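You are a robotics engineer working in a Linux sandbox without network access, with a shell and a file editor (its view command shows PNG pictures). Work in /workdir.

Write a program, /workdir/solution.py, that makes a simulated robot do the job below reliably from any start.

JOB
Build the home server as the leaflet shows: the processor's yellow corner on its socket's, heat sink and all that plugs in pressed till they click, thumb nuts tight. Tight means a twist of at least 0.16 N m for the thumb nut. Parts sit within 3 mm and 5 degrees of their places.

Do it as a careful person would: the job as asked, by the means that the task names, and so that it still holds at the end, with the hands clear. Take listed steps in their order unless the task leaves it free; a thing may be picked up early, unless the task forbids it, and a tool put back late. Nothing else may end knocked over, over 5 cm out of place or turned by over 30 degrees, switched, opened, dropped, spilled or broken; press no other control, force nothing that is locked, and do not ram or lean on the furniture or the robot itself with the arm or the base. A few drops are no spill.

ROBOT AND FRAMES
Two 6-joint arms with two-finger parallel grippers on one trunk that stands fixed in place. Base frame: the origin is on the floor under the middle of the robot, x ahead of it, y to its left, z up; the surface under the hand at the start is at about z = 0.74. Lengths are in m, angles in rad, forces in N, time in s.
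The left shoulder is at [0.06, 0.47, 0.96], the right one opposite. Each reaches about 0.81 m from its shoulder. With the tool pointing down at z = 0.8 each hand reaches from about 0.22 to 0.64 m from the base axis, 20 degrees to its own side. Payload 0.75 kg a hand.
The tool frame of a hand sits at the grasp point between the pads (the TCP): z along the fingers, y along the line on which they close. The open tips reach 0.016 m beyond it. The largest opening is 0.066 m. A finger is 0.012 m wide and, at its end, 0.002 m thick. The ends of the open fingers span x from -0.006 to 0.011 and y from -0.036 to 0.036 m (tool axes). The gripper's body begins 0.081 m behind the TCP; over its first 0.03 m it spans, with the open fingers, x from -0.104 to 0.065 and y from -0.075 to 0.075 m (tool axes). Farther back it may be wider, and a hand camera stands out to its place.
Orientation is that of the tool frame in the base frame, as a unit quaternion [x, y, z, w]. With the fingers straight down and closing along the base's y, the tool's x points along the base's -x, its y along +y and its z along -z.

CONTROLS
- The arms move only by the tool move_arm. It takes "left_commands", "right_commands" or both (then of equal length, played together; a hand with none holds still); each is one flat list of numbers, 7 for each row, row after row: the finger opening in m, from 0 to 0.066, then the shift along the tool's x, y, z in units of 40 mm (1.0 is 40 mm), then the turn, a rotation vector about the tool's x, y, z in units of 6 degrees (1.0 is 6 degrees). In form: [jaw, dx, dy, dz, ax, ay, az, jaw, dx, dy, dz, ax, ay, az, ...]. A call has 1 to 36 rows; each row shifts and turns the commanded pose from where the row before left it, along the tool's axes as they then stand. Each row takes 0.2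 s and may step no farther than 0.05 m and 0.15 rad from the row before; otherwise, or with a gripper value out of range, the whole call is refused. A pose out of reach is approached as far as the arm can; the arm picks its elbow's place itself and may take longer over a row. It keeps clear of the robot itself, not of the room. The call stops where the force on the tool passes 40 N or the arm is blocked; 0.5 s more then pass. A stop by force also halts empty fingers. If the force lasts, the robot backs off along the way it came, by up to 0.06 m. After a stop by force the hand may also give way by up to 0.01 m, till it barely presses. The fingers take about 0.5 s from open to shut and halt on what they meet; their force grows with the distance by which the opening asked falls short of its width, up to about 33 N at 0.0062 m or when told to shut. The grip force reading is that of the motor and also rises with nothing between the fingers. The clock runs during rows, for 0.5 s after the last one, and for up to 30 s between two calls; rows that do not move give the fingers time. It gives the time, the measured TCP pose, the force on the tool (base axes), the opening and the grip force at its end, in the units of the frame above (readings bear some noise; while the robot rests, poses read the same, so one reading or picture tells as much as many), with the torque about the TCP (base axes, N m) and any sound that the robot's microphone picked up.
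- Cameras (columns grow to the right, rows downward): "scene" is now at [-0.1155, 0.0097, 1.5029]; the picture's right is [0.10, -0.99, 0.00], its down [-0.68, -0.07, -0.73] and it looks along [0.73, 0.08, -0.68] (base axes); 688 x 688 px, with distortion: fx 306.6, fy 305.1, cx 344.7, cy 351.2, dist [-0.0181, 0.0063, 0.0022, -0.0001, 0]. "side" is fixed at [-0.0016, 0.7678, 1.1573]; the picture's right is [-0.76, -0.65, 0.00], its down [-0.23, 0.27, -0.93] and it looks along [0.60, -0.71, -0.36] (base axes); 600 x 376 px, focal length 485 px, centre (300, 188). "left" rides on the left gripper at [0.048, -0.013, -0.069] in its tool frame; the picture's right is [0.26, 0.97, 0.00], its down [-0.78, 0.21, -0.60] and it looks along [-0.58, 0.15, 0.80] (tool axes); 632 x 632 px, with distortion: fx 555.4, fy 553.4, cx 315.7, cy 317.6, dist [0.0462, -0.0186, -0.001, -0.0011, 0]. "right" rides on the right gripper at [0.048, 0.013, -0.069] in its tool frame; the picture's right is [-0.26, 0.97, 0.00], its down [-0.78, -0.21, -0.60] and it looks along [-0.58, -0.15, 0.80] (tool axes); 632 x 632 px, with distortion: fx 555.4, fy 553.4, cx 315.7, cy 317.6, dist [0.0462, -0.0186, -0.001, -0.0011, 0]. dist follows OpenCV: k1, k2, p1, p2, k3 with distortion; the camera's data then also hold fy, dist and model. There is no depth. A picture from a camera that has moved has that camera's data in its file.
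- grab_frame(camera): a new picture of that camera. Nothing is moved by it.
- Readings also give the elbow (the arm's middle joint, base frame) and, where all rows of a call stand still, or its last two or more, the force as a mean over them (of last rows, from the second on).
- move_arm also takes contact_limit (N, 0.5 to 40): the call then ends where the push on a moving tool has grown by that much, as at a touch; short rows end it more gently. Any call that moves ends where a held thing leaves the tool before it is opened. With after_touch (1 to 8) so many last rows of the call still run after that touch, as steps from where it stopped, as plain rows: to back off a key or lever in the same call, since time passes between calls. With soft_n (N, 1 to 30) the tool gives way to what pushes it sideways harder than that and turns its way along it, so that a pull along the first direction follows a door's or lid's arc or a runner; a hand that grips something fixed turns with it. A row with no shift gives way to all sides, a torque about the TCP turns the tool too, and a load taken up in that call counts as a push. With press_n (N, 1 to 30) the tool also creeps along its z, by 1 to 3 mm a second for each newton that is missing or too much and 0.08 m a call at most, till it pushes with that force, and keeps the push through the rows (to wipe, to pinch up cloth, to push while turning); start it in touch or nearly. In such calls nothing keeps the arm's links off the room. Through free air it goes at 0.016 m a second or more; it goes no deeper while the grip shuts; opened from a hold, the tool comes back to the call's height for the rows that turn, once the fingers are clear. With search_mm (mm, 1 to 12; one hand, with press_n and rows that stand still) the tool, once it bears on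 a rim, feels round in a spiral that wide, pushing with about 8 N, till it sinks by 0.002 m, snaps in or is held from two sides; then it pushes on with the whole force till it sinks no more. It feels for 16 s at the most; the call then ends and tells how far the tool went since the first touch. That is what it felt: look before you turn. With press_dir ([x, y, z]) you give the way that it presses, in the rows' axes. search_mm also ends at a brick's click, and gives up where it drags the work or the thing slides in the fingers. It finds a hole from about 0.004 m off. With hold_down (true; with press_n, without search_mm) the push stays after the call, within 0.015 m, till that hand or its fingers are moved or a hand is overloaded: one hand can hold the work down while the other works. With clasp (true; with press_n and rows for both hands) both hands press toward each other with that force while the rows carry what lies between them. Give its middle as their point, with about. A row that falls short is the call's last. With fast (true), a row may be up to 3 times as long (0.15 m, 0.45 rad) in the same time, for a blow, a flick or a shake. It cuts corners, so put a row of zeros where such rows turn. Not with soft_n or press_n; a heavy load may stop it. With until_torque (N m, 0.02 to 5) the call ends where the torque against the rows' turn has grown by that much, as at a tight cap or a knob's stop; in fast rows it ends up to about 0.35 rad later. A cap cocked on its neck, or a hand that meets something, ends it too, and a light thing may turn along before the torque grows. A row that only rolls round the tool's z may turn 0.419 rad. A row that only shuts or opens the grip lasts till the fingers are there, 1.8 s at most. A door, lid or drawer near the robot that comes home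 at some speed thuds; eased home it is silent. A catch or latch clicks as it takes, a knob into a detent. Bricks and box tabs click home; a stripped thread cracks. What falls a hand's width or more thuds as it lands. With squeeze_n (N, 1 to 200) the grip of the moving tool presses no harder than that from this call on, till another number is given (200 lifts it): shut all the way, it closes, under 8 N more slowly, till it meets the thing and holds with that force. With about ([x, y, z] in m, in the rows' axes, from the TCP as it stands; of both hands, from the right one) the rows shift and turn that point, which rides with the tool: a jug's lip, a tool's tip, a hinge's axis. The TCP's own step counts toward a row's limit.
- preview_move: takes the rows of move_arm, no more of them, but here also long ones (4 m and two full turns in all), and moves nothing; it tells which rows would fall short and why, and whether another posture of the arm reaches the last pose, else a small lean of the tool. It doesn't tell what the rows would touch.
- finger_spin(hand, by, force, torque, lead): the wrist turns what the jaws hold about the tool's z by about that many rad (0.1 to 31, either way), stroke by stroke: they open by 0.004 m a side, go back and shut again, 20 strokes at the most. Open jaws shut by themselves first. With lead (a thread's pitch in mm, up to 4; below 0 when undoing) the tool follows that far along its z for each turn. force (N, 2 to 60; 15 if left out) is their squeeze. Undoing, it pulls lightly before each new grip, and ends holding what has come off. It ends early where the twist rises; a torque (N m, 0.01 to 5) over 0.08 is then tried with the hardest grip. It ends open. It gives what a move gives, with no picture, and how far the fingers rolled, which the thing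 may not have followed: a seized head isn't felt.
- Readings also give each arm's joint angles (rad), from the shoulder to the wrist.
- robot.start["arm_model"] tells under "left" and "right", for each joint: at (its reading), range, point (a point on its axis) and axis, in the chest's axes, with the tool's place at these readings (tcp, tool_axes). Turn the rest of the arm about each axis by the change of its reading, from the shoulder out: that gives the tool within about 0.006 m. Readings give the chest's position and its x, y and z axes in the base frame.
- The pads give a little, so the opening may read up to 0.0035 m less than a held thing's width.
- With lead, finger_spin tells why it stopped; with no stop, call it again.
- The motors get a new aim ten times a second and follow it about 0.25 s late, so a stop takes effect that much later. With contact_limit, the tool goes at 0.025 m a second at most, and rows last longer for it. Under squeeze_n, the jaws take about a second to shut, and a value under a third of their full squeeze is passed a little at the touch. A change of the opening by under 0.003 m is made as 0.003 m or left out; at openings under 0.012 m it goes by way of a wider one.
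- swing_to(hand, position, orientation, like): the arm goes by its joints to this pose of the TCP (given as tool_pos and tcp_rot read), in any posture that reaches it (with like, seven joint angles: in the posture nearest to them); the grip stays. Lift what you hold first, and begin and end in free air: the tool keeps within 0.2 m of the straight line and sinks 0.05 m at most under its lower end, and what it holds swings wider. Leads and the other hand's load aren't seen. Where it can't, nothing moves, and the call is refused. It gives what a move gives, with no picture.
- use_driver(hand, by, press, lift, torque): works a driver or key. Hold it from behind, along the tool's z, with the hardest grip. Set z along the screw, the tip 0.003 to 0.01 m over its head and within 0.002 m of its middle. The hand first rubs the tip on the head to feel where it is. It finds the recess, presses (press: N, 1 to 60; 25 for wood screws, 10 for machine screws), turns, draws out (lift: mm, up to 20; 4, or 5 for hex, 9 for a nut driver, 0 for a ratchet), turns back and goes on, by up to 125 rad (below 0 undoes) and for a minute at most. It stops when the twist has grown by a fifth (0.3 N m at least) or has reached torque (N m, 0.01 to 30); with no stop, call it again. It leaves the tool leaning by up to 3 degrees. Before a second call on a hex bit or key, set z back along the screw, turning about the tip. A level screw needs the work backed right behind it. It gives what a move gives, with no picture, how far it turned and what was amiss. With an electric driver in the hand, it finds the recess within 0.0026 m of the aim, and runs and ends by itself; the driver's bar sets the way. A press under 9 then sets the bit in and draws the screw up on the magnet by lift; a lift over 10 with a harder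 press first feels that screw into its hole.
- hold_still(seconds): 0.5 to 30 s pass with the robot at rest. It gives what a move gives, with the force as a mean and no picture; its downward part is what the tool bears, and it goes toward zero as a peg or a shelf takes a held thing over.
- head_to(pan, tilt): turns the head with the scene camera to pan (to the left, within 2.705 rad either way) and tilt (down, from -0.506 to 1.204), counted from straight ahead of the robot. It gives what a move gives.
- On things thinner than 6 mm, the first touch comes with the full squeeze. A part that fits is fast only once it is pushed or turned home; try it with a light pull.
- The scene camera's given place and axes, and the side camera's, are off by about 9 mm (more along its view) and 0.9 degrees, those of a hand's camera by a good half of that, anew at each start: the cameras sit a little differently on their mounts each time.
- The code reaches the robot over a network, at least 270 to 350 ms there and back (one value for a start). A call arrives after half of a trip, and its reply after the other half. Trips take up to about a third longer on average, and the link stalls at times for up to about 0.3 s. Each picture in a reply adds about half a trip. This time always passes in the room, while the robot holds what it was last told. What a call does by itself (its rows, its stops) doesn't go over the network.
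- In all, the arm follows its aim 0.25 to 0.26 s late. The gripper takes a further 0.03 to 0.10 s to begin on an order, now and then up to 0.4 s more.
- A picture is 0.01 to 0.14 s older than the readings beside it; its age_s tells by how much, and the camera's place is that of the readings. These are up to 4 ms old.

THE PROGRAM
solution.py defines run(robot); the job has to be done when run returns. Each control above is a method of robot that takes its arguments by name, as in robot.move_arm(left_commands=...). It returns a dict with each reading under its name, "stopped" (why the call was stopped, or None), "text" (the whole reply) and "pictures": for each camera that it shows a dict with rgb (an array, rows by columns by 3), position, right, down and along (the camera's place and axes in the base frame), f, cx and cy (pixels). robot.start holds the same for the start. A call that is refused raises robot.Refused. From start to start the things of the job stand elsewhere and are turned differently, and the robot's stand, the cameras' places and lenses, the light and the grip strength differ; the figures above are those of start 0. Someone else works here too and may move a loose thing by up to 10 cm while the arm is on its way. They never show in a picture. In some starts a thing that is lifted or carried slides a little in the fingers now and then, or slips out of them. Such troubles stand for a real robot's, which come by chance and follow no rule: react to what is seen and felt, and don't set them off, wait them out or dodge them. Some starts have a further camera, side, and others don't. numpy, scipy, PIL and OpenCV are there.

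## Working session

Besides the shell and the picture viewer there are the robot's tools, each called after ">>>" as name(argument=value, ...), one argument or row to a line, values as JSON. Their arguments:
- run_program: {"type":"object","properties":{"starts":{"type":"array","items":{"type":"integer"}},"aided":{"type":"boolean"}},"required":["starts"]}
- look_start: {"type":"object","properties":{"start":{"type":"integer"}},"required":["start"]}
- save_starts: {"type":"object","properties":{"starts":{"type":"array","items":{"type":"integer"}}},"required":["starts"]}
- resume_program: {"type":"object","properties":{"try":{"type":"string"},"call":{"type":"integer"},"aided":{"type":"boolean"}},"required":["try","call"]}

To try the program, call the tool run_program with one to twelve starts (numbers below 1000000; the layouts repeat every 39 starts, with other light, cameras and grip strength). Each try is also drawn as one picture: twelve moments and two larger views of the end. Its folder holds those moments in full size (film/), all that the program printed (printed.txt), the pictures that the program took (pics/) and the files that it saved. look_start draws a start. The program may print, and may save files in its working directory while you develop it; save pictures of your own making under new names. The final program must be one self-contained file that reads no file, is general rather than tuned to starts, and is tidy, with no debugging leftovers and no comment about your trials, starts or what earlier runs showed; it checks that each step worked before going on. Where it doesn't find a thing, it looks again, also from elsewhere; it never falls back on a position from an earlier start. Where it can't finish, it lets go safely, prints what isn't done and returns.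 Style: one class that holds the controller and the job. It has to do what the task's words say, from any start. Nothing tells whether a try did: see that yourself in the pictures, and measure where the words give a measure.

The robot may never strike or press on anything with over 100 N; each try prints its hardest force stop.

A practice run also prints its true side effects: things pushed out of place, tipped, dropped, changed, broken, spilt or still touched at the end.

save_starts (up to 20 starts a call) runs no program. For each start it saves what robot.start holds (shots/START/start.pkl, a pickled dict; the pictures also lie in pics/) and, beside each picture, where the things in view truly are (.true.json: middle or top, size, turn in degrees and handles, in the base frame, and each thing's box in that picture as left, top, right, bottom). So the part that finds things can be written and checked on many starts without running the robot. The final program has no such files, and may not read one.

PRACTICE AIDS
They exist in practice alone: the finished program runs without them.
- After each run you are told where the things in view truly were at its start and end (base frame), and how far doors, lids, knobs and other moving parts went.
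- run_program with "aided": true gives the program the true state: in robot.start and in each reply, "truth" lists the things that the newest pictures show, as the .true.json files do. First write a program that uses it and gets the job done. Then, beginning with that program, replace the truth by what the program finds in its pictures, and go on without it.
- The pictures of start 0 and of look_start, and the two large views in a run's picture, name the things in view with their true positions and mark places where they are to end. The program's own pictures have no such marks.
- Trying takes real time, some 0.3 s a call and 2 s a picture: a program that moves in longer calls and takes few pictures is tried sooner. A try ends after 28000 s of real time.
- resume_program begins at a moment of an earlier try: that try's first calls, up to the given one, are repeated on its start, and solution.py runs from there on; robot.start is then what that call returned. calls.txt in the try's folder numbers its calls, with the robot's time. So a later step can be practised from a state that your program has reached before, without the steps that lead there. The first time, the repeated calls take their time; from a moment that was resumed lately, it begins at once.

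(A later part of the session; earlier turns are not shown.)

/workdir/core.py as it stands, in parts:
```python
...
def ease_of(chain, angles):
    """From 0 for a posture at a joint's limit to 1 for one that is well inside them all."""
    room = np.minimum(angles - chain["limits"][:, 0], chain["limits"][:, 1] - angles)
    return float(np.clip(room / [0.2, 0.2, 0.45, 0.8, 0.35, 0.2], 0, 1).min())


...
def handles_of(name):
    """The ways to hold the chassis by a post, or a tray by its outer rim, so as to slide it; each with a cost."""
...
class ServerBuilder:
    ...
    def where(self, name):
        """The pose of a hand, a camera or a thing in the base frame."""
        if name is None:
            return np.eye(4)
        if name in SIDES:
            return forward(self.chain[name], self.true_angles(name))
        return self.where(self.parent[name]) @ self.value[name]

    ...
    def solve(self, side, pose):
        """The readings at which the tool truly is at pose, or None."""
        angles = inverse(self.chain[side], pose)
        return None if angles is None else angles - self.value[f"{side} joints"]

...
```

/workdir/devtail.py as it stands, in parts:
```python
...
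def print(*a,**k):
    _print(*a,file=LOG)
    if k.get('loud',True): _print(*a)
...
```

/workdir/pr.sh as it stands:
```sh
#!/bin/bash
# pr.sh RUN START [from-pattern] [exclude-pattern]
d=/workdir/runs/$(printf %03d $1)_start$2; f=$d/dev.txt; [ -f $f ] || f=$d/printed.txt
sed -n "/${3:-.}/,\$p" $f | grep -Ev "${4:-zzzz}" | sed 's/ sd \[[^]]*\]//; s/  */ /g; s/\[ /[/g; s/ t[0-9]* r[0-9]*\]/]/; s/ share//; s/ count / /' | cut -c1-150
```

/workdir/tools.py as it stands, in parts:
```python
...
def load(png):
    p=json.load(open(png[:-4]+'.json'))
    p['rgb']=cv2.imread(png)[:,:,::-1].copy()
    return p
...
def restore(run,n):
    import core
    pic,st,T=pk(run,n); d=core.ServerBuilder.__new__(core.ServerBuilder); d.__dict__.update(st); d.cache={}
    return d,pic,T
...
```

```bash
cd /workdir && cat tools.py | head -60; cat > q11.py <<'E'
import sys,glob,re
for d in sorted(glob.glob('runs/03[89]_*')+glob.glob('runs/04*')):
    try: L=open(d+'/dev.txt').read().split('\n')
    except: continue
    for i,l in enumerate(L):
        if 'MARK screw' in l:
            j=i; out=[]
            while j>0 and 'GRIP' not in L[j]:
                j-=1
                if ' bear ' in L[j]:
                    m=re.findall(r'\[([^\[\]]*)\]',L[j]); f=[float(x) for x in m[1].split()]; v=[float(x) for x in m[3].split()]
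                    out.append('%.0f/%.0f:(%.1f %.1f %.1f)'%(f[0],f[2],*v[:3]))
            print(d[5:],l.split('screw ')[1][:10],' '.join(out[::-1]))
E
python3 q11.py
```

```text
import numpy as np, cv2, json, pickle, glob, os
def load(png):
    p=json.load(open(png[:-4]+'.json'))
    p['rgb']=cv2.imread(png)[:,:,::-1].copy()
    return p
def camT(p):
    Rm=np.c_[p['right'],p['down'],p['along']]
    u,_,vt=np.linalg.svd(Rm)
    T=np.eye(4); T[:3,:3]=u@vt; T[:3,3]=p['position']; return T
def proj(p,P,T=None):
    T=camT(p) if T is None else T
    Q=(np.asarray(P,float)-T[:3,3])@T[:3,:3]
    x=Q[...,0]/Q[...,2]; y=Q[...,1]/Q[...,2]
    k1,k2,p1,p2,k3=p.get('dist',[0]*5)
    r2=x*x+y*y; s=1+r2*(k1+r2*(k2+r2*k3))
    xd=x*s+2*p1*x*y+p2*(r2+2*x*x); yd=y*s+p1*(r2+2*y*y)+2*p2*x*y
    return np.stack([p['f']*xd+p['cx'],p.get('fy',p['f'])*yd+p['cy']],-1)
def rays(p,uv):
    K=np.array([[p['f'],0,p['cx']],[0,p.get('fy',p['f']),p['cy']],[0,0,1]])
    n=cv2.undistortPoints(np.asarray(uv,float).reshape(-1,1,2),K,np.array(p.get('dist',[0]*5),float)).reshape(-1,2)
    return np.c_[n,np.ones(len(n))]
def onplane(p,uv,z,T=None):
    T=camT(p) if T is None else T
    d=rays(p,uv)@T[:3,:3].T
    return T[:3,3]+d*((z-T[2,3])/d[:,2])[:,None]
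def top(p,z,x0,x1,y0,y1,res,T=None):
    xs=np.arange(x1,x0,-res); ys=np.arange(y1,y0,-res)
    X,Y=np.meshgrid(xs,ys,indexing='ij')
    uv=proj(p,np.stack([X,Y,np.full_like(X,z)],-1),T).astype(np.float32)
    return cv2.remap(p['rgb'],uv[...,0],uv[...,1],cv2.INTER_CUBIC)
def save(name,rgb): cv2.imwrite('/workdir/v/'+name+'.png',np.ascontiguousarray(rgb[:,:,::-1]))
def grid(ims,n):
    h=max(i.shape[0] for i in ims); w=max(i.shape[1] for i in ims)
    ims=[np.pad(i,((0,h-i.shape[0]),(0,w-i.shape[1]),(0,0))) for i in ims]
    while len(ims)%n: ims.append(np.zeros_like(ims[0]))
    return np.vstack([np.hstack(ims[i:i+n]) for i in range(0,len(ims),n)])
def rd(run): return glob.glob('/workdir/runs/%03d_start%s'%(run if isinstance(run,tuple) else (run,'*')))[0]
def ov(run,ns,k=0.7,per=3,name='a'): save(name,cv2.resize(grid([lab(cv2.imread(rd(run)+'/o%03d.jpg'%n)[:,:,::-1],n) for n in ns],per),None,fx=k,fy=k,interpolation=cv2.INTER_AREA))
def pk(run,n):
    pic,st,T=pickle.load(open(rd(run)+f'/p{n:03d}.pkl','rb'))
    if 'jpg' in pic:
        import core
        pic['rgb']=cv2.imdecode(pic['jpg'],1); st['cov']=st['cov'].astype(float); st['stand']=core.skin(core.STAND,15)
        if pic['hid'] is not None: pic['hidden']=cv2.imdecode(pic['hid'],0)
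    return pic,st,T
def lab(im,t):
    im=im.copy(); cv2.putText(im,str(t),(5,22),0,0.7,(255,255,0),2); return im
def bright(im,g=0.7): return (255*(im/255.)**g).astype(np.uint8)
def crop(im,x,y,w,h,k,g=0.5):
    c=cv2.resize(bright(im[y:y+h,x:x+w],g),None,fx=k,fy=k,interpolation=cv2.INTER_CUBIC)
    for u in range((x+19)//20*20,x+w,20): cv2.putText(c,str(u),(int((u-x+.5)*k),10),0,0.35,(255,255,0)); cv2.line(c,(int((u-x+.5)*k),0),(int((u-x+.5)*k),14),(255,255,0))
    for v in range((y+19)//20*20,y+h,20): cv2.putText(c,str(v),(0,int((v-y+.5)*k)),0,0.35,(255,255,0)); cv2.line(c,(0,int((v-y+.5)*k)),(14,int((v-y+.5)*k)),(255,255,0))
    return c
def plan(p,T,z,x0,x1,y0,y1,res=0.25,g=0.6,step=10):
    """view of plane z (mm, body frame; T = camera in body) with a mm grid"""
    xs=np.arange(x0,x1,res); ys=np.arange(y1,y0,-res)
    X,Y=np.meshgrid(xs,ys)
    uv=proj(p,np.stack([X,Y,np.full_like(X,z)],-1)/1000,T).astype(np.float32)
    im=bright(cv2.remap(p['rgb'],uv[...,0],uv[...,1],cv2.INTER_CUBIC),g)
    for x in range(int(np.ceil(x0/step))*step,int(x1),step):
038_start127 far right  0/0:(0.8 0.5 5.1) 2/-3:(1.2 0.5 5.2)
038_start127 near right 0/0:(-0.9 0.1 9.5) -0/-4:(-0.9 0.1 9.4) 2/-4:(1.5 0.5 5.5) 2/-3:(1.4 0.6 5.5)
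038_start127 near left  0/0:(-0.2 -0.2 5.8) 2/-3:(-0.2 -0.1 5.7)
038_start127 far left t 0/0:(0.9 0.2 8.9) -0/-4:(-0.3 -0.1 7.7) 2/-3:(-0.2 -0.2 5.9)
038_start129 far right  0/0:(-0.8 0.4 7.4) 2/-3:(-0.6 0.7 7.2)
038_start145 far right  0/0:(-1.7 -0.1 11.7) -0/-4:(-0.5 -0.5 10.2) 2/-4:(1.6 -0.1 6.5) 2/-3:(1.3 0.1 9.3)
038_start145 near right 0/0:(0.6 -0.8 6.6) 2/-3:(0.5 -0.7 6.5)
038_start145 near left  0/0:(0.7 0.5 8.2) 2/-3:(0.2 -0.1 6.1)
038_start145 far left t 0/0:(0.3 0.8 8.2) 2/-3:(0.2 0.1 5.5)
039_start123 far right  0/0:(-0.9 -0.4 9.0) -0/-4:(-0.8 -0.4 9.0) 2/-4:(1.8 0.9 8.4) 2/-3:(0.7 0.6 5.1)
039_start123 near right 0/0:(-3.3 -1.7 10.6) -0/-4:(-1.6 -0.9 9.4) 2/-4:(-0.3 -0.4 9.6) 0/0:(-1.3 -0.1 9.5) -0/-4:(-0.7 0.1 9.4) 2/-4:(0.5 1.1 9.0) 0/0:(-0.7 0.1 9.3) -0/-4:(-0.7 0.1 9.3) 2/-4:(-1.3 -0.1 9.2) 0/0:(-3.9 -0.5 11.4) -0/-4:(-0.7 -0.5 9.8) 2/-4:(-0.2 3.3 9.4) 0/0:(-0.6 0.0 9.2) -0/-4:(-0.7 0.0 9.2) 2/-4:(-1.2 0.2 9.4) 0/0:(-0.7 -0.2 9.4) -0/-4:(-0.7 -0.2 9.4) 2/-4:(1.1 0.5 5.2) 2/-3:(1.0 0.5 5.1)
039_start123 near left  0/0:(-0.3 2.1 9.8) -0/-4:(-0.2 1.8 9.8) 2/-4:(0.2 -1.2 8.2) 2/-3:(0.1 -0.5 6.5)
039_start123 far left t 0/0:(-0.0 -0.0 5.6) 2/-3:(-0.2 -0.4 5.4)
039_start130 far right  0/0:(-1.3 0.3 9.9) -0/-4:(0.8 0.5 10.0) 2/-4:(2.1 1.0 8.7) 0/0:(-0.2 -0.1 10.1) -0/-4:(-0.3 0.1 10.1) 2/-4:(2.4 1.4 9.8) 0/0:(-1.6 0.1 10.2) -0/-4:(0.9 0.5 9.9) 2/-4:(0.2 3.8 10.2) 0/0:(-0.8 -0.4 9.9) -0/-4:(-1.2 -0.4 9.8) 2/-4:(1.6 0.2 7.6) 2/-3:(1.4 0.4 5.9)
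039_start130 near right 0/0:(0.6 -0.2 6.1) 2/-3:(0.5 0.0 6.1)
039_start130 near left  0/0:(-0.5 -0.7 7.9) 2/-3:(-0.3 -0.5 5.9)
039_start130 far left t 0/0:(0.0 0.3 7.8) 2/-3:(-0.2 -0.2 6.9)
039_start142 far right  0/0:(-0.1 -0.5 8.3) 2/-3:(0.2 0.0 6.3)
039_start142 near right 0/0:(0.1 0.3 5.8) 2/-3:(0.0 0.3 5.8)
039_start142 near left  0/0:(0.5 0.1 7.4) 2/-3:(0.1 0.2 5.6)
039_start142 far left t 0/0:(0.9 0.7 9.4) -0/-4:(-0.5 -0.5 7.1) 2/-3:(-0.3 0.1 5.5)
039_start150 far right  0/0:(-0.4 -0.0 6.2) 2/-3:(-0.2 0.0 6.1)
039_start150 near right 0/0:(0.1 0.1 6.4) 2/-3:(-0.0 -0.0 6.4)
039_start150 near left  0/0:(-0.2 -0.8 5.8) 2/-3:(-0.2 -0.7 5.7)
039_start150 far left t 0/0:(-0.2 -0.4 7.4) 2/-3:(-0.8 -0.5 5.8)
040_start156 far right  0/0:(-0.8 -0.0 8.2) 2/-3:(-0.6 3.7 9.5)
040_start157 far right  0/0:(-1.4 0.4 5.1) 2/-3:(-1.3 0.1 4.8)
040_start157 near right 0/0:(-0.9 -0.0 5.2) 2/-3:(-0.7 -0.1 5.1)
040_start157 near left  0/0:(-0.6 -0.1 5.8) 2/-3:(-0.6 -0.2 5.8)
040_start157 far left t 0/0:(1.9 1.9 9.8) -0/-4:(-0.0 -0.3 9.6) 2/-4:(0.4 0.7 8.7) 0/0:(1.1 1.6 9.5) -0/-4:(-0.3 -0.0 9.5) 2/-4:(-1.7 3.2 9.7) 0/0:(0.1 0.1 6.4) 2/-3:(0.3 0.5 5.7)
040_start158 far right  0/0:(0.3 -2.0 10.8) -0/-4:(0.0 -0.5 9.1) 2/-4:(-0.6 0.4 8.0) 2/-3:(-0.2 -0.2 7.2)
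040_start158 near right 0/0:(-0.4 -0.4 6.5) 2/-3:(-0.3 -0.4 6.5)
040_start158 near left  0/0:(-0.3 -0.0 7.1) 2/-3:(-0.2 0.0 5.5)
040_start158 far left t 0/0:(-0.4 0.5 8.9) -0/-4:(-0.6 -0.0 7.0) 2/-3:(-0.2 -0.1 5.7)
040_start159 far right  0/0:(-0.9 -0.3 9.8) -0/-4:(-0.8 -0.2 9.8) 2/-4:(1.3 0.2 6.9) 2/-3:(1.0 0.2 5.6)
040_start159 near right 0/0:(0.9 -0.6 6.6) 2/-3:(0.7 -0.7 5.6)
040_start159 near left  0/0:(1.0 1.4 9.6) -0/-4:(-0.2 -0.6 7.7) 2/-3:(-0.2 -0.4 5.6)
040_start159 far left t 0/0:(-0.2 -0.5 6.7) 2/-3:(0.1 -0.3 5.4)
040_start161 far right  0/0:(0.3 0.5 10.1) -0/-4:(0.3 0.5 10.1) 2/-4:(0.4 2.8 10.3) 0/0:(0.4 -1.1 7.4) 2/-3:(0.3 -0.8 6.2)
040_start161 near right 0/0:(-0.1 -0.3 7.1) 2/-3:(0.1 -0.6 5.9)
040_start161 near left  0/0:(-0.2 -0.2 6.7) 2/-3:(0.1 -0.2 5.7)
040_start161 far left t 0/0:(1.0 1.3 9.2) -0/-4:(0.9 1.3 9.2) 2/-4:(-0.4 -0.8 7.5) 2/-3:(-0.1 -0.3 5.5)
040_start163 far right  0/0:(-2.0 -0.7 10.8) -0/-4:(-1.4 -0.6 10.8) 2/-4:(2.2 1.3 10.4) 0/0:(-1.3 -0.3 10.7) -0/-4:(-1.4 -0.3 10.6) 2/-4:(1.3 -1.3 6.4) 2/-3:(1.1 -1.2 6.3)
040_start163 near right 0/0:(0.7 -0.9 6.4) 2/-3:(0.7 -0.9 6.4)
040_start163 near left  0/0:(0.5 0.6 9.0) -0/-4:(0.0 -0.3 6.6) 2/-3:(0.1 -0.2 5.6)
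040_start163 far left t 0/0:(1.1 2.4 9.9) -0/-4:(0.9 2.0 9.9) 2/-4:(-1.1 1.1 9.7) 0/0:(1.4 2.2 11.0) -0/-4:(0.5 0.8 9.5) 2/-4:(-0.3 -0.5 6.6) 2/-3:(0.0 0.0 5.8)
040_start164 far right  0/0:(-2.6 -0.7 11.0) -0/-4:(-0.9 -0.1 10.5) 2/-4:(4.0 -9.4 6.7) 0/0:(-0.7 -0.1 10.3) -0/-4:(-0.9 0.0 10.4) 2/-4:(1.3 0.1 6.0) 2/-3:(1.3 0.1 6.0)
040_start164 near right 0/0:(-2.7 0.1 9.9) -0/-4:(-2.4 0.1 9.8) 2/-4:(-0.1 0.9 9.6) 0/0:(-0.7 -0.1 9.7) -0/-4:(0.1 -0.0 9.3) 2/-4:(0.6 -0.6 7.0) 2/-3:(0.1 -0.9 6.3)
040_start164 near left  0/0:(0.1 0.2 6.5) 2/-3:(0.0 0.1 5.5)
040_start164 far left t 0/0:(1.3 1.4 11.6) -0/-4:(-0.0 -0.2 9.8) 2/-4:(-1.3 1.9 9.4) 0/0:(0.3 0.8 9.5) -0/-4:(0.2 -0.3 7.8) 2/-3:(0.5 0.1 4.6)
040_start165 far right  0/0:(-0.7 -0.2 8.3) 2/-3:(0.5 1.4 6.6)
040_start165 near right 0/0:(0.5 0.3 5.4) 2/-3:(0.3 0.2 5.4)
040_start165 near left  0/0:(0.2 1.0 9.1) -0/-4:(-0.7 0.5 5.4) 2/-3:(-0.6 0.7 5.4)
040_start165 far left t 0/0:(-0.1 0.1 6.8) 2/-3:(-0.2 -0.4 5.3)
040_start171 far right  0/0:(0.9 -0.6 10.2) -0/-4:(0.8 -0.5 10.2) 2/-4:(3.7 8.4 9.1) 0/0:(2.0 -0.6 10.2) -0/-4:(1.9 -0.5 10.0) 2/-4:(-1.4 -0.4 9.3) 0/0:(1.8 -0.9 10.6) -0/-4:(1.2 -0.5 10.1) 2/-4:(-0.9 1.0 9.9) 0/0:(-0.5 0.2 5.6) 2/-3:(-0.3 -0.0 5.4)
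040_start171 near right 0/0:(1.1 1.1 9.6) -0/-4:(1.1 1.0 9.5) 2/-4:(1.1 0.6 9.3) 0/0:(-0.3 -0.8 5.7) 2/-3:(-0.1 -0.8 5.5)
040_start171 near left  0/0:(0.3 -0.2 5.8) 2/-3:(0.3 -0.2 5.9)
040_start171 far left t 0/0:(0.1 -0.5 6.1) 2/-3:(-0.2 -1.2 6.4)
040_start174 far right  0/0:(-1.1 0.2 9.9) -0/-4:(-1.1 0.3 9.7) 2/-4:(1.9 0.5 5.6) 2/-3:(1.6 0.6 5.5)
040_start174 near right 0/0:(-0.2 0.1 9.5) -0/-4:(1.3 0.2 6.0) 2/-3:(1.3 0.3 6.0)
040_start174 near left  0/0:(-0.1 -0.3 6.2) 2/-3:(-0.2 -0.3 6.2)
040_start174 far left t 0/0:(0.5 -0.5 9.3) -0/-4:(-0.4 -0.4 7.8) 2/-3:(-0.5 -0.8 5.7)
040_start183 far right  0/0:(1.4 -1.1 9.6) -0/-4:(0.2 0.1 7.6) 2/-3:(0.1 0.7 5.5)
040_start183 near right 0/0:(-1.0 0.2 5.8) 2/-3:(-0.9 0.1 5.6)
040_start183 near left  0/0:(0.5 -0.6 5.9) 2/-3:(0.5 -0.4 5.9)
040_start183 far left t 0/0:(-0.3 0.2 8.4) 2/-3:(-0.7 -0.7 5.1)
```

```bash
cd /workdir && ./pr.sh 40 159 "MARK install near left thumb" | head -30; echo ....; ./pr.sh 40 174 "MARK install far left spacer" | head -40
```

```text
[800] MARK install near left thumb nut
[801] GRIP left near left thumb nut merit 0.95 [0.0 0.0 19.0] tilt 0
[803] pic 153 left parts tray 0.68 107 move [-0.0 -0.0 -0.3 -0.0 0.0 -0.1]
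[803] pic 153 left near left thumb nut 0.77 72 move [-0.0 0.0 -0.1 -0.0 0.0 -0.0]
[804] settle 1 [0.5 2.4 -29.9 0.4 0.3 0.2] -> [1.6 -0.3 -0.5 0.2 -0.1 -0.1]
[810] settle 5 [0.4 0.0 -1.9 0.1 -0.2 -0.3] -> [0.0 0.6 -0.8 0.7 0.2 0.0]
 !call 813 move_arm stopped in row 8 (left hand): the held thing left the tool; the commanded pose is now the measured one
Trouble: the left hand was stopped on its way
[813] REGROUP near left thumb nut
[813] MARK regroup
[820] pic 154 scene chassis 0.41 302 move [-0.8 -1.5 -0.3 -0.1 0.1 0.0]
[822] pic 155 left chassis 0.41 222 move [0.8 0.4 0.4 0.0 -0.1 -0.0]
[822] pic 155 left chassis 0.41 221 move [0.8 0.4 0.3 -0.0 -0.1 -0.0]
[822] pic 155 left chassis 0.10 35 move [-3.8 -1.5 1.0 -0.0 0.0 -0.1]
[822] pic 155 left chassis 0.09 40 move [-2.2 -3.6 -0.9 -0.0 -0.0 -1.1]
[822] pic 155 left chassis 0.08 41 move [-2.8 -8.2 0.2 -0.0 0.0 -1.9]
[822] pic 155 left chassis 0.07 34 move [1.1 -3.3 -0.1 -0.0 0.0 -1.9]
[822] HUNT 155 chassis False 
[824] pic 156 left parts tray 0.61 258 move [-0.4 0.7 0.2 0.0 -0.0 0.0]
[824] pic 156 left near left thumb nut 0.84 90 move [5.9 -3.9 -0.7 0.1 0.2 0.0]
[824] MARK install near left thumb nut
[824] GRIP left near left thumb nut merit 0.88 [0.0 0.0 19.0] tilt 0
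[826] pic 157 left parts tray 0.59 71 move [0.5 -0.7 0.1 0.0 -0.0 -0.0]
[826] pic 157 left near left thumb nut 0.76 71 move [0.1 -0.1 0.1 -0.2 -0.0 0.0]
[827] settle 1 [1.5 -2.6 -26.4 -0.3 -0.3 0.3] -> [1.6 -0.2 0.3 -0.2 -1.1 -0.3]
[829] settle 1 [-3.4 3.0 -5.4 0.1 0.4 0.1] -> [1.2 -0.3 0.7 -0.8 -0.6 -0.0]
[834] pic 158 right chassis 0.57 195 move [0.5 -1.4 0.7 -0.0 0.1 -0.1]
[835] pic 159 left chassis 0.44 121 move [-0.4 -0.1 0.4 0.0 -0.0 0.0]
[835] pic 159 left near left thumb nut 0.70 49 move [-0.6 -0.3 0.3 0.0 0.1 0.0]
[835] pic 159 left near left thumb nut 0.73 50 move [-0.6 -0.4 0.5 -0.0 0.1 0.0]
....
[434] MARK install far left spacer tube
[434] MARK shove cover tray
[436] HOLD cover tray 14 of 14 right [128.2 78.8 23.3] tilt 15 goal [454.0 -327.2] -89.9
[438] pic 101 right cover tray 0.90 31 move [0.7 0.2 0.2 0.0 0.0 -0.0]
[439] settle 1 [12.6 0.6 -18.0 0.2 -1.2 0.4] -> [-0.4 0.8 1.6 -0.3 -0.2 0.6]
[444] settle 4 [2.2 -0.8 -1.2 -0.0 -0.1 -0.3] -> [-0.3 0.8 -0.2 0.1 0.3 -0.1]
[445] haul right pull [0. 0.] F [-13.1 -3.3 4.1] gap 3.6 at [606.6 -321.9 756.6]
[446] haul right pull [-0.7 0.3] F [15.4 4.6 -7.9] gap 3.6 at [594.3 -326.2 756.3]
[447] haul right pull [-1.6 0.8] F [14.7 2.3 -7.2] gap 3.6 at [580.0 -327.0 756.3]
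[448] haul right pull [-1.5 0.9] F [14.6 3.7 -7.8] gap 3.6 at [561.8 -322.3 756.2]
[449] haul right pull [-1.9 0.8] F [13.6 3.4 -9. ] gap 3.6 at [548.7 -322.4 756.5]
[450] haul right pull [-1.5 0.9] F [12.5 3.2 -7.6] gap 3.6 at [531.5 -321.7 756.5]
[451] haul right pull [-0.9 -0.2] F [11. 5.7 -8.5] gap 3.6 at [529.9 -330.5 756.5]
[452] haul right pull [-0.7 -0.7] F [10.4 5.7 -8.6] gap 3.6 at [531.5 -352.0 756.6]
[453] haul right pull [-0.7 -0.8] F [10.3 4.3 -8.9] gap 3.6 at [532.6 -372.1 756.6]
[454] haul right pull [-0.7 -0.8] F [10.7 5.7 -8.8] gap 3.6 at [532.5 -389.2 756.9]
[455] haul right pull [-0.6 -0.7] F [10. 4.5 -8.2] gap 3.6 at [532.4 -407.1 756.8]
[456] haul right pull [-0.7 -0.4] F [8.3 3.3 -8.7] gap 3.6 at [533.0 -424.9 757.1]
[457] haul right pull [-1. -0.7] F [11.9 4.5 -7.8] gap 3.6 at [533.3 -438.0 757.1]
[463] pic 102 scene cover tray 0.82 533 move [-1.8 -0.1 1.8 0.1 0.0 -0.6]
[463] POS cover tray [454.6 -327.8 741.4] yaw -91.3 tilt 0.0
[463] MARK shove chassis
[464] HOLD chassis 10 of 10 left [-102.2 81.9 62.2] tilt 40 right [102.2 -81.9 62.2] tilt 40 goal [454.0 -67.0] -90.0
[466] pic 103 left chassis 0.75 111 move [-0.4 0.4 0.3 -0.0 -0.0 0.1]
[467] settle 1 [9.0 -19.1 -16.2 -0.5 -0.4 0.2] -> [0.2 -1.9 1.5 -0.3 -0.2 -0.2]
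[468] settle 0 [0.3 -0.1 0.4 -0.3 -0.2 -0.3] -> [0.3 -0.1 0.4 -0.3 -0.2 -0.3]
[470] pic 104 right chassis 0.61 124 move [0.9 1.3 0.6 0.0 0.0 -0.3]
[471] settle 1 [-3.8 18.0 -12.5 0.9 -0.3 -0.2] -> [0.8 0.5 0.6 0.5 0.1 -0.1]
[474] settle 2 [0.3 2.2 2.7 0.4 -0.3 0.0] -> [-0.1 -0.1 1.0 -0.4 0.0 -0.1]
[476] haul left pull [0. 0.] F [-1. 0.9 3.3] gap 5.6 at [538.6 186.3 794.7]
[476] haul right pull [0. 0.] F [-1.1 -2.4 3.6] gap 5.6 at [368.5 -9.1 793.6]
[477] haul left pull [1.3 -1.6] F [-11.8 7.7 5.7] gap 5.7 at [539.7 175.1 794.9]
[477] haul right pull [-1.7 -4.5] F [12. 17.9 -12.7] gap 5.7 at [366.0 -17.5 793.6]
[478] haul left pull [2.1 -2.6] F [-13.8 10.1 9.4] gap 5.7 at [539.0 155.3 794.3]
[478] haul right pull [-2.5 -6.9] F [10.4 17.7 -11.5] gap 5.6 at [366.6 -38.4 793.8]
[479] haul left pull [2.8 -3.3] F [-10.2 9.8 7.8] gap 5.6 at [538.4 136.8 794.0]
[479] haul right pull [-2.9 -8.1] F [11.2 16.7 -11.4] gap 5.6 at [368.9 -59.3 794.0]
[480] haul left pull [3. -3.7] F [-14.8 11.3 7.4] gap 5.6 at [538.9 119.1 793.6]
[480] haul right pull [-3.3 -9. ] F [8.6 16. -8.7] gap 5.6 at [369.0 -76.9 794.6]
[481] haul left pull [3.3 -3.9] F [-13.3 12.2 5. ] gap 5.5 at [538.0 100.9 793.5]
```

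```bash
cd /workdir && sed -n 60,120p tools.py; ./pr.sh 40 183 "MARK tidy" "haul" | head -60
```

```text
    for x in range(int(np.ceil(x0/step))*step,int(x1),step):
        u=int(round((x-x0)/res)); cv2.putText(im,str(x),(u-8,10),0,0.33,(255,255,0))
        for y in range(int(np.ceil(y0/step))*step,int(y1),step):
            v=int(round((y1-y)/res)); cv2.drawMarker(im,(u,v),(255,0,0),0,3)
    for y in range(int(np.ceil(y0/step))*step,int(y1),step): cv2.putText(im,str(y),(0,int(round((y1-y)/res))+3),0,0.33,(255,255,0))
    return im
def restore(run,n):
    import core
    pic,st,T=pk(run,n); d=core.ServerBuilder.__new__(core.ServerBuilder); d.__dict__.update(st); d.cache={}
    return d,pic,T
def scatter(sets,title='',w=520,h=380):
    im=np.full((h,w,3),255,np.uint8); X=np.concatenate([s[0] for s in sets]); Y=np.concatenate([s[1] for s in sets])
    x0,x1,y0,y1=X.min(),X.max()+1e-9,Y.min(),Y.max()+1e-9
    px=lambda x:int(45+(x-x0)/(x1-x0)*(w-60)); py=lambda y:int(h-25-(y-y0)/(y1-y0)*(h-50))
    for v in np.linspace(x0,x1,6): cv2.line(im,(px(v),0),(px(v),h),(220,)*3); cv2.putText(im,'%.3g'%v,(px(v)-15,h-8),0,0.4,(0,0,0))
    for v in np.linspace(y0,y1,6): cv2.line(im,(0,py(v)),(w,py(v)),(220,)*3); cv2.putText(im,'%.3g'%v,(2,py(v)),0,0.4,(0,0,0))
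    for xs,ys,c in sets:
        for x,y in zip(xs,ys): cv2.circle(im,(px(x),py(y)),3,c,-1)
    cv2.putText(im,title,(w//2,15),0,0.5,(0,0,0)); return im
def overlay(p,f,g=0.6,k=1):
    import core
    im=cv2.resize(bright(p['rgb'],g),None,fx=k,fy=k,interpolation=cv2.INTER_CUBIC)
    if 'edges' in f:
        for (u,v),h in zip((core.pixels(p,core.carry(f['pose'],f['edges']['points']))+0.5)*k-0.5,f['hit']): cv2.circle(im,(int(u*16),int(v*16)),14,(0,255,255) if h>0.4 else (255,0,0),-1,cv2.LINE_AA,4)
    return im
def around(p,f,k=2,g=0.6,m=20,size=None):
    import core
    uv=core.pixels(p,core.carry(f['pose'],f['edges']['points'])); a=np.maximum(uv.min(0)-m,0).astype(int); b=(uv.max(0)+m).astype(int)
    if size: k=size/(b-a).max()
    return overlay(p,f,g,k)[int(a[1]*k):int(b[1]*k),int(a[0]*k):int(b[0]*k)]
def wire(p,blocks,pose,k=4,g=0.6,m=15,size=None,color=(0,255,255)):
    import core, itertools
    segs=[]
    for b in blocks:
        if b['round']:
            c=(b['low']+b['high'])/2; r=(b['high']-b['low'])[0]/2; a=np.linspace(0,2*np.pi,25)
            for z in (b['low'][2],b['high'][2]): segs.append(np.c_[c[0]+r*np.cos(a),c[1]+r*np.sin(a),np.full(25,z)])
        else:
            C=np.array(list(itertools.product(*zip(b['low'],b['high']))))
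            segs+=[np.linspace(C[i],C[j],5) for i in range(8) for j in range(i) if bin(i^j).count('1')==1]
    U=[core.pixels(p,core.carry(pose,s/1000)) for s in segs]; A=np.concatenate(U); h,w=p['rgb'].shape[:2]
    a=np.clip(A.min(0)-m,0,[w-40,h-40]).astype(int); b=np.clip(A.max(0)+m,a+30,[w,h]).astype(int)
    if size: k=size/(b-a).max()
    im=cv2.resize(bright(p['rgb'][a[1]:b[1],a[0]:b[0]],g),None,fx=k,fy=k,interpolation=cv2.INTER_CUBIC); raw=im.copy()
    for u in U: cv2.polylines(im,[(((u-a+0.5)*k-0.5)*16).astype(np.int32)],False,color,1,cv2.LINE_AA,4)
    return im,raw
[1216] MARK tidy
[1216] MARK shove chassis
[1218] HOLD chassis 12 of 12 left [-103.9 -81.3 55.9] tilt 55 right [103.9 -81.3 55.9] tilt 55 goal [449.2 -135.3] -88.6
[1220] pic 201 left chassis 0.59 138 move [-0.6 -1.5 -1.0 -0.1 0.0 0.0]
[1221] settle 1 [-6.4 -26.3 -7.4 -0.3 1.1 -1.5] -> [-1.8 -0.7 1.7 0.3 0.8 -0.4]
[1225] settle 3 [-2.5 1.3 -0.5 0.2 0.5 -0.1] -> [-1.1 0.9 0.3 0.1 -0.4 0.0]
[1227] pic 202 right chassis 0.58 111 move [0.3 -0.1 -0.2 -0.1 0.0 0.1]
[1229] settle 2 [0.4 25.1 -12.9 1.8 -1.5 0.1] -> [1.0 0.4 1.8 0.6 0.3 0.0]
[1230] settle 0 [0.4 0.6 0.1 0.2 0.2 0.1] -> [0.4 0.6 0.1 0.2 0.2 0.1]
[1249] TRAVEL risk 0.35
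[1252] pic 203 scene chassis 0.53 392 move [-2.5 3.0 -1.3 0.0 0.1 -1.4]
[1252] POS chassis [448.1 -134.3 740.7] yaw -88.6 tilt 0.0
[1252] MARK shove parts tray
[1254] HOLD parts tray 14 of 14 left [-128.2 13.0 22.0] tilt 0 goal [542.4 150.0] -91.8
[1256] pic 204 left parts tray 0.52 13 move [-0.7 -0.0 0.1 0.0 0.0 -0.3]
[1260] settle 4 [18.2 -12.6 -16.5 -0.5 -0.8 -0.1] -> [0.3 -0.0 -1.2 -0.3 0.5 0.0]
[1266] settle 5 [4.1 0.6 1.0 0.0 -0.6 -0.5] -> [5.4 0.7 2.9 0.4 -0.9 0.1]
Trouble: the fingers do not get round the parts tray
[1266] REGROUP None
[1266] MARK regroup
[1271] pic 205 scene chassis 0.54 397 move [0.1 0.3 -0.6 0.0 0.0 -0.0]
[1273] pic 206 left chassis 0.49 218 move [-1.2 0.5 1.3 0.2 -0.1 0.1]
[1273] pic 206 left chassis 0.49 218 move [-1.2 0.5 1.3 0.2 -0.1 0.1]
[1273] pic 206 left chassis 0.49 225 move [0.1 0.0 -0.1 0.0 -0.0 0.0]
[1273] pic 206 left chassis 0.27 107 move [-0.4 -0.3 -0.8 -0.0 0.1 0.1]
[1273] pic 206 left chassis 0.50 217 move [-6.6 -9.7 -0.0 0.0 -0.0 -7.9]
[1273] pic 206 left chassis 0.49 225 move [3.9 16.1 -0.1 0.0 -0.0 5.2]
[1273] HUNT 206 chassis False 
[1273] MARK tidy
[1273] MARK shove parts tray
[1274] HOLD parts tray 14 of 14 left [-128.2 13.0 22.0] tilt 0 goal [542.4 150.0] -91.8
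[1276] pic 207 left parts tray 0.53 12 move [-0.1 -0.7 -0.2 -0.0 0.0 0.0]
[1281] settle 5 [17.6 -16.0 -12.5 -0.2 -0.6 -0.1] -> [5.6 -0.2 5.0 -0.0 -0.8 0.0]
[1287] settle 5 [4.2 0.0 -0.5 0.1 -0.7 -0.1] -> [4.6 -0.3 3.6 0.2 -0.4 -0.0]
Trouble: the fingers do not get round the parts tray
[1287] REGROUP None
[1287] MARK regroup
[1292] pic 208 scene chassis 0.54 396 move [0.2 0.3 -0.3 0.0 0.0 -0.0]
[1294] pic 209 left chassis 0.51 226 move [0.3 -0.2 0.5 0.0 -0.1 0.0]
[1294] pic 209 left chassis 0.48 210 move [0.3 -0.3 0.5 0.0 -0.1 0.0]
[1294] pic 209 left chassis 0.48 211 move [0.0 -0.0 0.0 0.0 -0.0 0.0]
[1294] pic 209 left chassis 0.28 111 move [-0.4 -0.3 -1.0 -0.0 0.1 0.1]
[1294] pic 209 left chassis 0.48 211 move [-6.5 -15.2 0.0 0.0 -0.0 -5.1]
[1294] pic 209 left chassis 0.09 37 move [5.1 -3.0 0.0 -0.0 -0.0 0.5]
[1294] HUNT 209 chassis False 
[1294] MARK tidy
[1294] MARK shove parts tray
[1295] HOLD parts tray 14 of 14 left [-128.2 13.0 22.0] tilt 0 goal [542.4 150.0] -91.8
[1297] pic 210 left parts tray 0.54 12 move [-0.0 -0.4 -0.0 -0.0 0.0 0.1]
[1302] settle 5 [15.2 -14.3 -16.6 -0.5 -0.8 0.1] -> [2.2 0.7 3.2 0.2 -0.5 0.4]
[1308] settle 5 [4.7 0.5 0.3 0.1 -0.5 -0.5] -> [5.1 0.5 3.5 -0.1 -0.6 0.0]
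Trouble: the fingers do not get round the parts tray
[1308] REGROUP None
[1308] MARK regroup
[1313] pic 211 scene chassis 0.54 399 move [0.1 0.4 -0.2 0.0 0.0 -0.0]
[1315] pic 212 left chassis 0.51 223 move [0.4 0.4 0.5 0.0 -0.1 -0.0]
[1315] pic 212 left chassis 0.50 215 move [0.3 0.4 0.5 0.0 -0.0 -0.0]
[1315] pic 212 left chassis 0.51 229 move [-5.3 0.4 0.1 0.0 -0.0 -5.1]
[1315] pic 212 left chassis 0.51 230 move [-0.0 -0.1 0.1 0.0 -0.0 2.7]
[1315] pic 212 left chassis 0.14 51 move [4.7 6.0 -1.2 -0.0 0.0 -2.3]
```

```bash
cd /workdir && cat q1.py; python3 q1.py 40 183 1276 1287 | cut -c1-260
```

```text
import pickle,sys,numpy as np
np.set_printoptions(suppress=True,precision=3,linewidth=200)
run,start,a,b=sys.argv[1:5]
L=pickle.load(open(f'runs/{int(run):03d}_start{start}/log.pkl','rb'))
off=int(sys.argv[5]) if len(sys.argv)>5 else 0
for n in range(int(a),int(b)+1):
    k,ar,r=L[n-1-off]
    sides=[s for s in('left','right') if s+'_commands' in ar]
    print(n,k,{x:y for x,y in ar.items() if 'commands' not in x},'t',r.get('t'),r.get('stopped'),r.get('heard'))
    for s in sides:
        c=np.array(ar[s+'_commands']).reshape(-1,7)
        print('   ',s,len(c),'rows jaw',c[0,0],'len mm',np.round(np.linalg.norm(c[:,1:4],axis=1)*40).astype(int).tolist(),'deg',np.round(np.linalg.norm(c[:,4:],axis=1)*6).astype(int).tolist())
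        print('    pos',r[s+'_tool_pos'],'F',r[s+'_force'],'gap',r[s+'_finger_gap'],'grip',r[s+'_grip_force'])
1276 grab_frame {'camera': 'left'} t None None None
1277 move_arm {} t 2867.6 None None
    left 5 rows jaw 0.014 len mm [10, 10, 10, 0, 0] deg [0, 0, 0, 0, 0]
    pos [0.5411, 0.4816, 0.7905] F [-10.2, 0.1, 2.5] gap 0.0141 grip 0.2
1278 move_arm {} t 2869.2 None None
    left 3 rows jaw 0.014 len mm [5, 0, 0] deg [2, 0, 0]
    pos [0.5421, 0.4855, 0.7909] F [-5.0, 0.1, 1.3] gap 0.0141 grip 0.1
1279 move_arm {} t 2870.7 None None
    left 3 rows jaw 0.014 len mm [1, 0, 0] deg [1, 0, 0]
    pos [0.542, 0.4851, 0.7908] F [-6.5, -0.1, 0.8] gap 0.0141 grip 0.0
1280 move_arm {} t 2872.2 None None
    left 3 rows jaw 0.014 len mm [1, 0, 0] deg [0, 0, 0]
    pos [0.5408, 0.4847, 0.7908] F [-7.2, -0.7, 2.6] gap 0.0141 grip 0.1
1281 move_arm {} t 2873.7 None None
    left 3 rows jaw 0.014 len mm [0, 0, 0] deg [0, 0, 0]
    pos [0.5409, 0.4848, 0.7908] F [-6.5, 0.1, 1.8] gap 0.0141 grip 0.1
1282 move_arm {} t 2875.4 None None
    left 4 rows jaw 0.014 len mm [14, 9, 9, 0] deg [1, 0, 0, 0]
    pos [0.5423, 0.4845, 0.7642] F [-2.1, -0.2, 3.5] gap 0.0141 grip 0.0
1283 move_arm {} t 2876.9 None None
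    left 3 rows jaw 0.014 len mm [3, 0, 0] deg [1, 0, 0]
    pos [0.544, 0.4837, 0.7626] F [2.6, -0.8, 2.3] gap 0.0141 grip 0.1
1284 move_arm {} t 2878.4 None None
    left 3 rows jaw 0.014 len mm [1, 0, 0] deg [0, 0, 0]
    pos [0.5437, 0.4838, 0.7622] F [2.0, -0.1, 3.4] gap 0.0141 grip 0.1
1285 move_arm {} t 2879.9 None None
    left 3 rows jaw 0.014 len mm [1, 0, 0] deg [0, 0, 0]
    pos [0.5421, 0.4845, 0.761] F [-6.9, -0.7, 3.0] gap 0.0141 grip 0.0
1286 move_arm {} t 2881.4 None None
    left 3 rows jaw 0.014 len mm [2, 0, 0] deg [0, 0, 0]
    pos [0.5419, 0.4847, 0.7602] F [-5.8, -1.6, 4.5] gap 0.0141 grip 0.1
1287 move_arm {} t 2882.9 None None
    left 3 rows jaw 0.014 len mm [1, 0, 0] deg [0, 0, 0]
    pos [0.5419, 0.4847, 0.7601] F [-4.6, -0.7, 3.0] gap 0.0141 grip 0.1
```

```bash
cd /workdir && ./pr.sh 40 174 "MARK install far left spacer" haul | sed -n '/GRIP/,$p' | head -32
```

```text
[494] GRIP right far left spacer tube merit 1.39 [-0.1 -0.2 110.9] tilt 48
[496] pic 106 right cover tray 0.85 109 move [0.6 3.3 -0.4 0.1 0.0 -0.1]
[496] pic 106 right far left spacer tube 0.93 79 move [-0.1 -0.2 0.1 0.1 0.0 0.1]
[498] settle 2 [28.3 -7.5 -12.9 0.1 -1.4 -0.0] -> [-0.6 -1.4 0.4 -1.0 -0.2 -0.4]
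[503] settle 4 [-1.6 -2.3 -0.1 -0.2 0.2 -0.2] -> [0.8 0.4 -0.6 -0.4 0.0 -0.3]
 !call 505 move_arm stopped in row 6 (right hand): the held thing left the tool; the commanded pose is now the measured one
Trouble: the right hand was stopped on its way
[505] REGROUP far left spacer tube
[505] MARK regroup
[511] pic 107 scene chassis 0.65 449 move [0.0 0.2 -0.3 -0.0 0.0 0.0]
[513] pic 108 left chassis 0.77 360 move [-2.6 -1.4 0.2 -0.0 0.0 -0.1]
[516] pic 109 right cover tray 0.87 165 move [-1.0 0.9 -0.1 -0.0 0.1 -0.1]
[516] pic 109 right far left spacer tube 0.93 166 move [-0.0 -2.1 2.3 0.2 0.0 0.0]
[516] MARK install far left spacer tube
[517] GRIP right far left spacer tube merit 1.38 [-0.1 -0.2 110.9] tilt 48
[519] pic 110 right cover tray 0.69 39 move [1.0 -0.1 -0.1 0.0 -0.0 0.1]
[519] pic 110 right far left spacer tube 0.93 71 move [-0.8 -0.2 -1.9 -0.2 -0.1 0.2]
[522] settle 3 [17.4 -6.0 -19.2 -0.3 -0.1 -0.5] -> [0.4 -0.2 1.0 -0.1 0.1 0.1]
[523] settle 0 [-0.1 0.9 1.2 0.1 -0.1 0.3] -> [-0.1 0.9 1.2 0.1 -0.1 0.3]
[528] pic 111 left chassis 0.70 205 move [-0.7 0.6 0.5 0.1 -0.0 0.0]
[530] pic 112 left chassis 0.70 197 move [-0.2 0.2 0.1 0.0 -0.0 -0.0]
[530] pic 112 left far left spacer tube 0.81 95 move [-0.7 1.0 -1.8 0.1 0.3 -0.1]
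[530] pic 112 left far left spacer tube 0.81 96 move [-0.7 1.1 -1.8 -0.0 0.3 -0.1]
[530] pic 112 left far left spacer tube 0.81 96 move [-0.7 1.1 -1.8 -0.1 0.3 -0.1]
[532] settle 2 [1.5 4.0 -14.7 0.7 -1.2 0.3] -> [0.5 0.5 -1.6 -0.6 0.2 0.1]
[534] pic 113 left chassis 0.71 312 move [-0.4 -0.2 -0.6 -0.1 0.1 0.0]
[534] pic 113 left far left spacer tube 0.97 125 move [-0.1 0.6 0.0 0.1 -0.0 0.0]
[535] settle 1 [0.9 -0.1 -4.5 -0.6 0.2 0.1] -> [1.0 0.3 -1.0 -0.4 0.6 -0.1]
[536] bear [0. 0. 0.] F [8.2 7.7 2.2] [-0.2 -0.3 127.7 0.5 -0.5 0.0] gap 13.3
[538] pic 114 left chassis 0.70 302 move [0.1 -0.5 -0.1 -0.1 0.0 0.0]
[538] pic 114 left far left spacer tube 0.97 142 move [-0.3 0.2 -0.0 -0.0 0.1 0.0]
[543] pic 115 left chassis 0.63 191 move [0.3 -0.2 -0.1 -0.0 0.0 -0.0]
```

```bash
cd /workdir && cat > t50.py <<'E'
import pickle,numpy as np,core
from core import *
from tools import *
np.set_printoptions(suppress=True,precision=3,linewidth=200)
L=pickle.load(open('runs/040_start183/log.pkl','rb'))
for n in range(1275,1288):
    k,a,r=L[n-1]
    if 'left_joint angles' in r: print(n,r['left_joint angles'])
d,pic,T=restore((40,183),207)
print(d.value['left joints'], d.sag, d.slack)
print(d.chain['left']['limits'], d.chain['left']['at'])
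g=d.where('parts tray')@handles_of('parts tray')[54][0]
for grip,c in handles_of('parts tray'):
    if abs(grip[1,3]-0.013)<0.001 and abs(grip[2,2]+1)<1e-3:
        q=d.solve('left',d.where('parts tray')@grip); print((d.where('parts tray')@grip)[:3,3],q, q is not None and ease_of(d.chain['left'],q))
E
python3 t50.py
```

```text
1275 [-0.051, 0.637, 0.0, 1.491, -0.038, 1.073, -0.061]
1277 [-0.01, 0.703, 0.0, 1.431, -0.035, 1.066, -0.044]
1278 [-0.01, 0.703, 0.0, 1.431, -0.058, 1.065, -0.014]
1279 [-0.019, 0.703, 0.0, 1.429, -0.035, 1.065, -0.033]
1280 [-0.019, 0.703, 0.0, 1.429, -0.033, 1.07, -0.033]
1281 [-0.019, 0.705, 0.0, 1.429, -0.033, 1.07, -0.033]
1282 [-0.019, 0.757, 0.0, 1.429, -0.031, 1.014, -0.033]
1283 [-0.019, 0.757, 0.0, 1.436, -0.028, 0.993, -0.035]
1284 [-0.019, 0.757, 0.0, 1.436, -0.028, 0.993, -0.035]
1285 [-0.021, 0.761, 0.0, 1.436, -0.028, 0.998, -0.037]
1286 [-0.021, 0.763, 0.0, 1.436, -0.028, 0.998, -0.037]
1287 [-0.021, 0.763, 0.0, 1.436, -0.028, 0.998, -0.037]
[ 0.004  0.     0.     0.03  -0.047  0.003] {'left': array([ 0.013,  0.027, -0.1  , -0.006,  0.031, -0.033]), 'right': array([ 0.016, -0.019,  0.003,  0.007, -0.02 ,  0.034])} {'left': array([0.007, 0.022, 0.012, 0.004, 0.   , 0.008]), 'right': array([0.011, 0.024, 0.017, 0.004, 0.   , 0.008])}
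[[-2.984  2.984]
 [-1.745  1.152]
 [ 0.48   3.037]
 [-2.     2.   ]
 [ 0.3    2.129]
 [-2.984  2.984]] [-0.766  0.031  1.586  0.     0.     0.   ]
[0.556 0.478 0.763] [-0.018  0.766  1.415 -0.032  1.007 -0.033] 1.0
```

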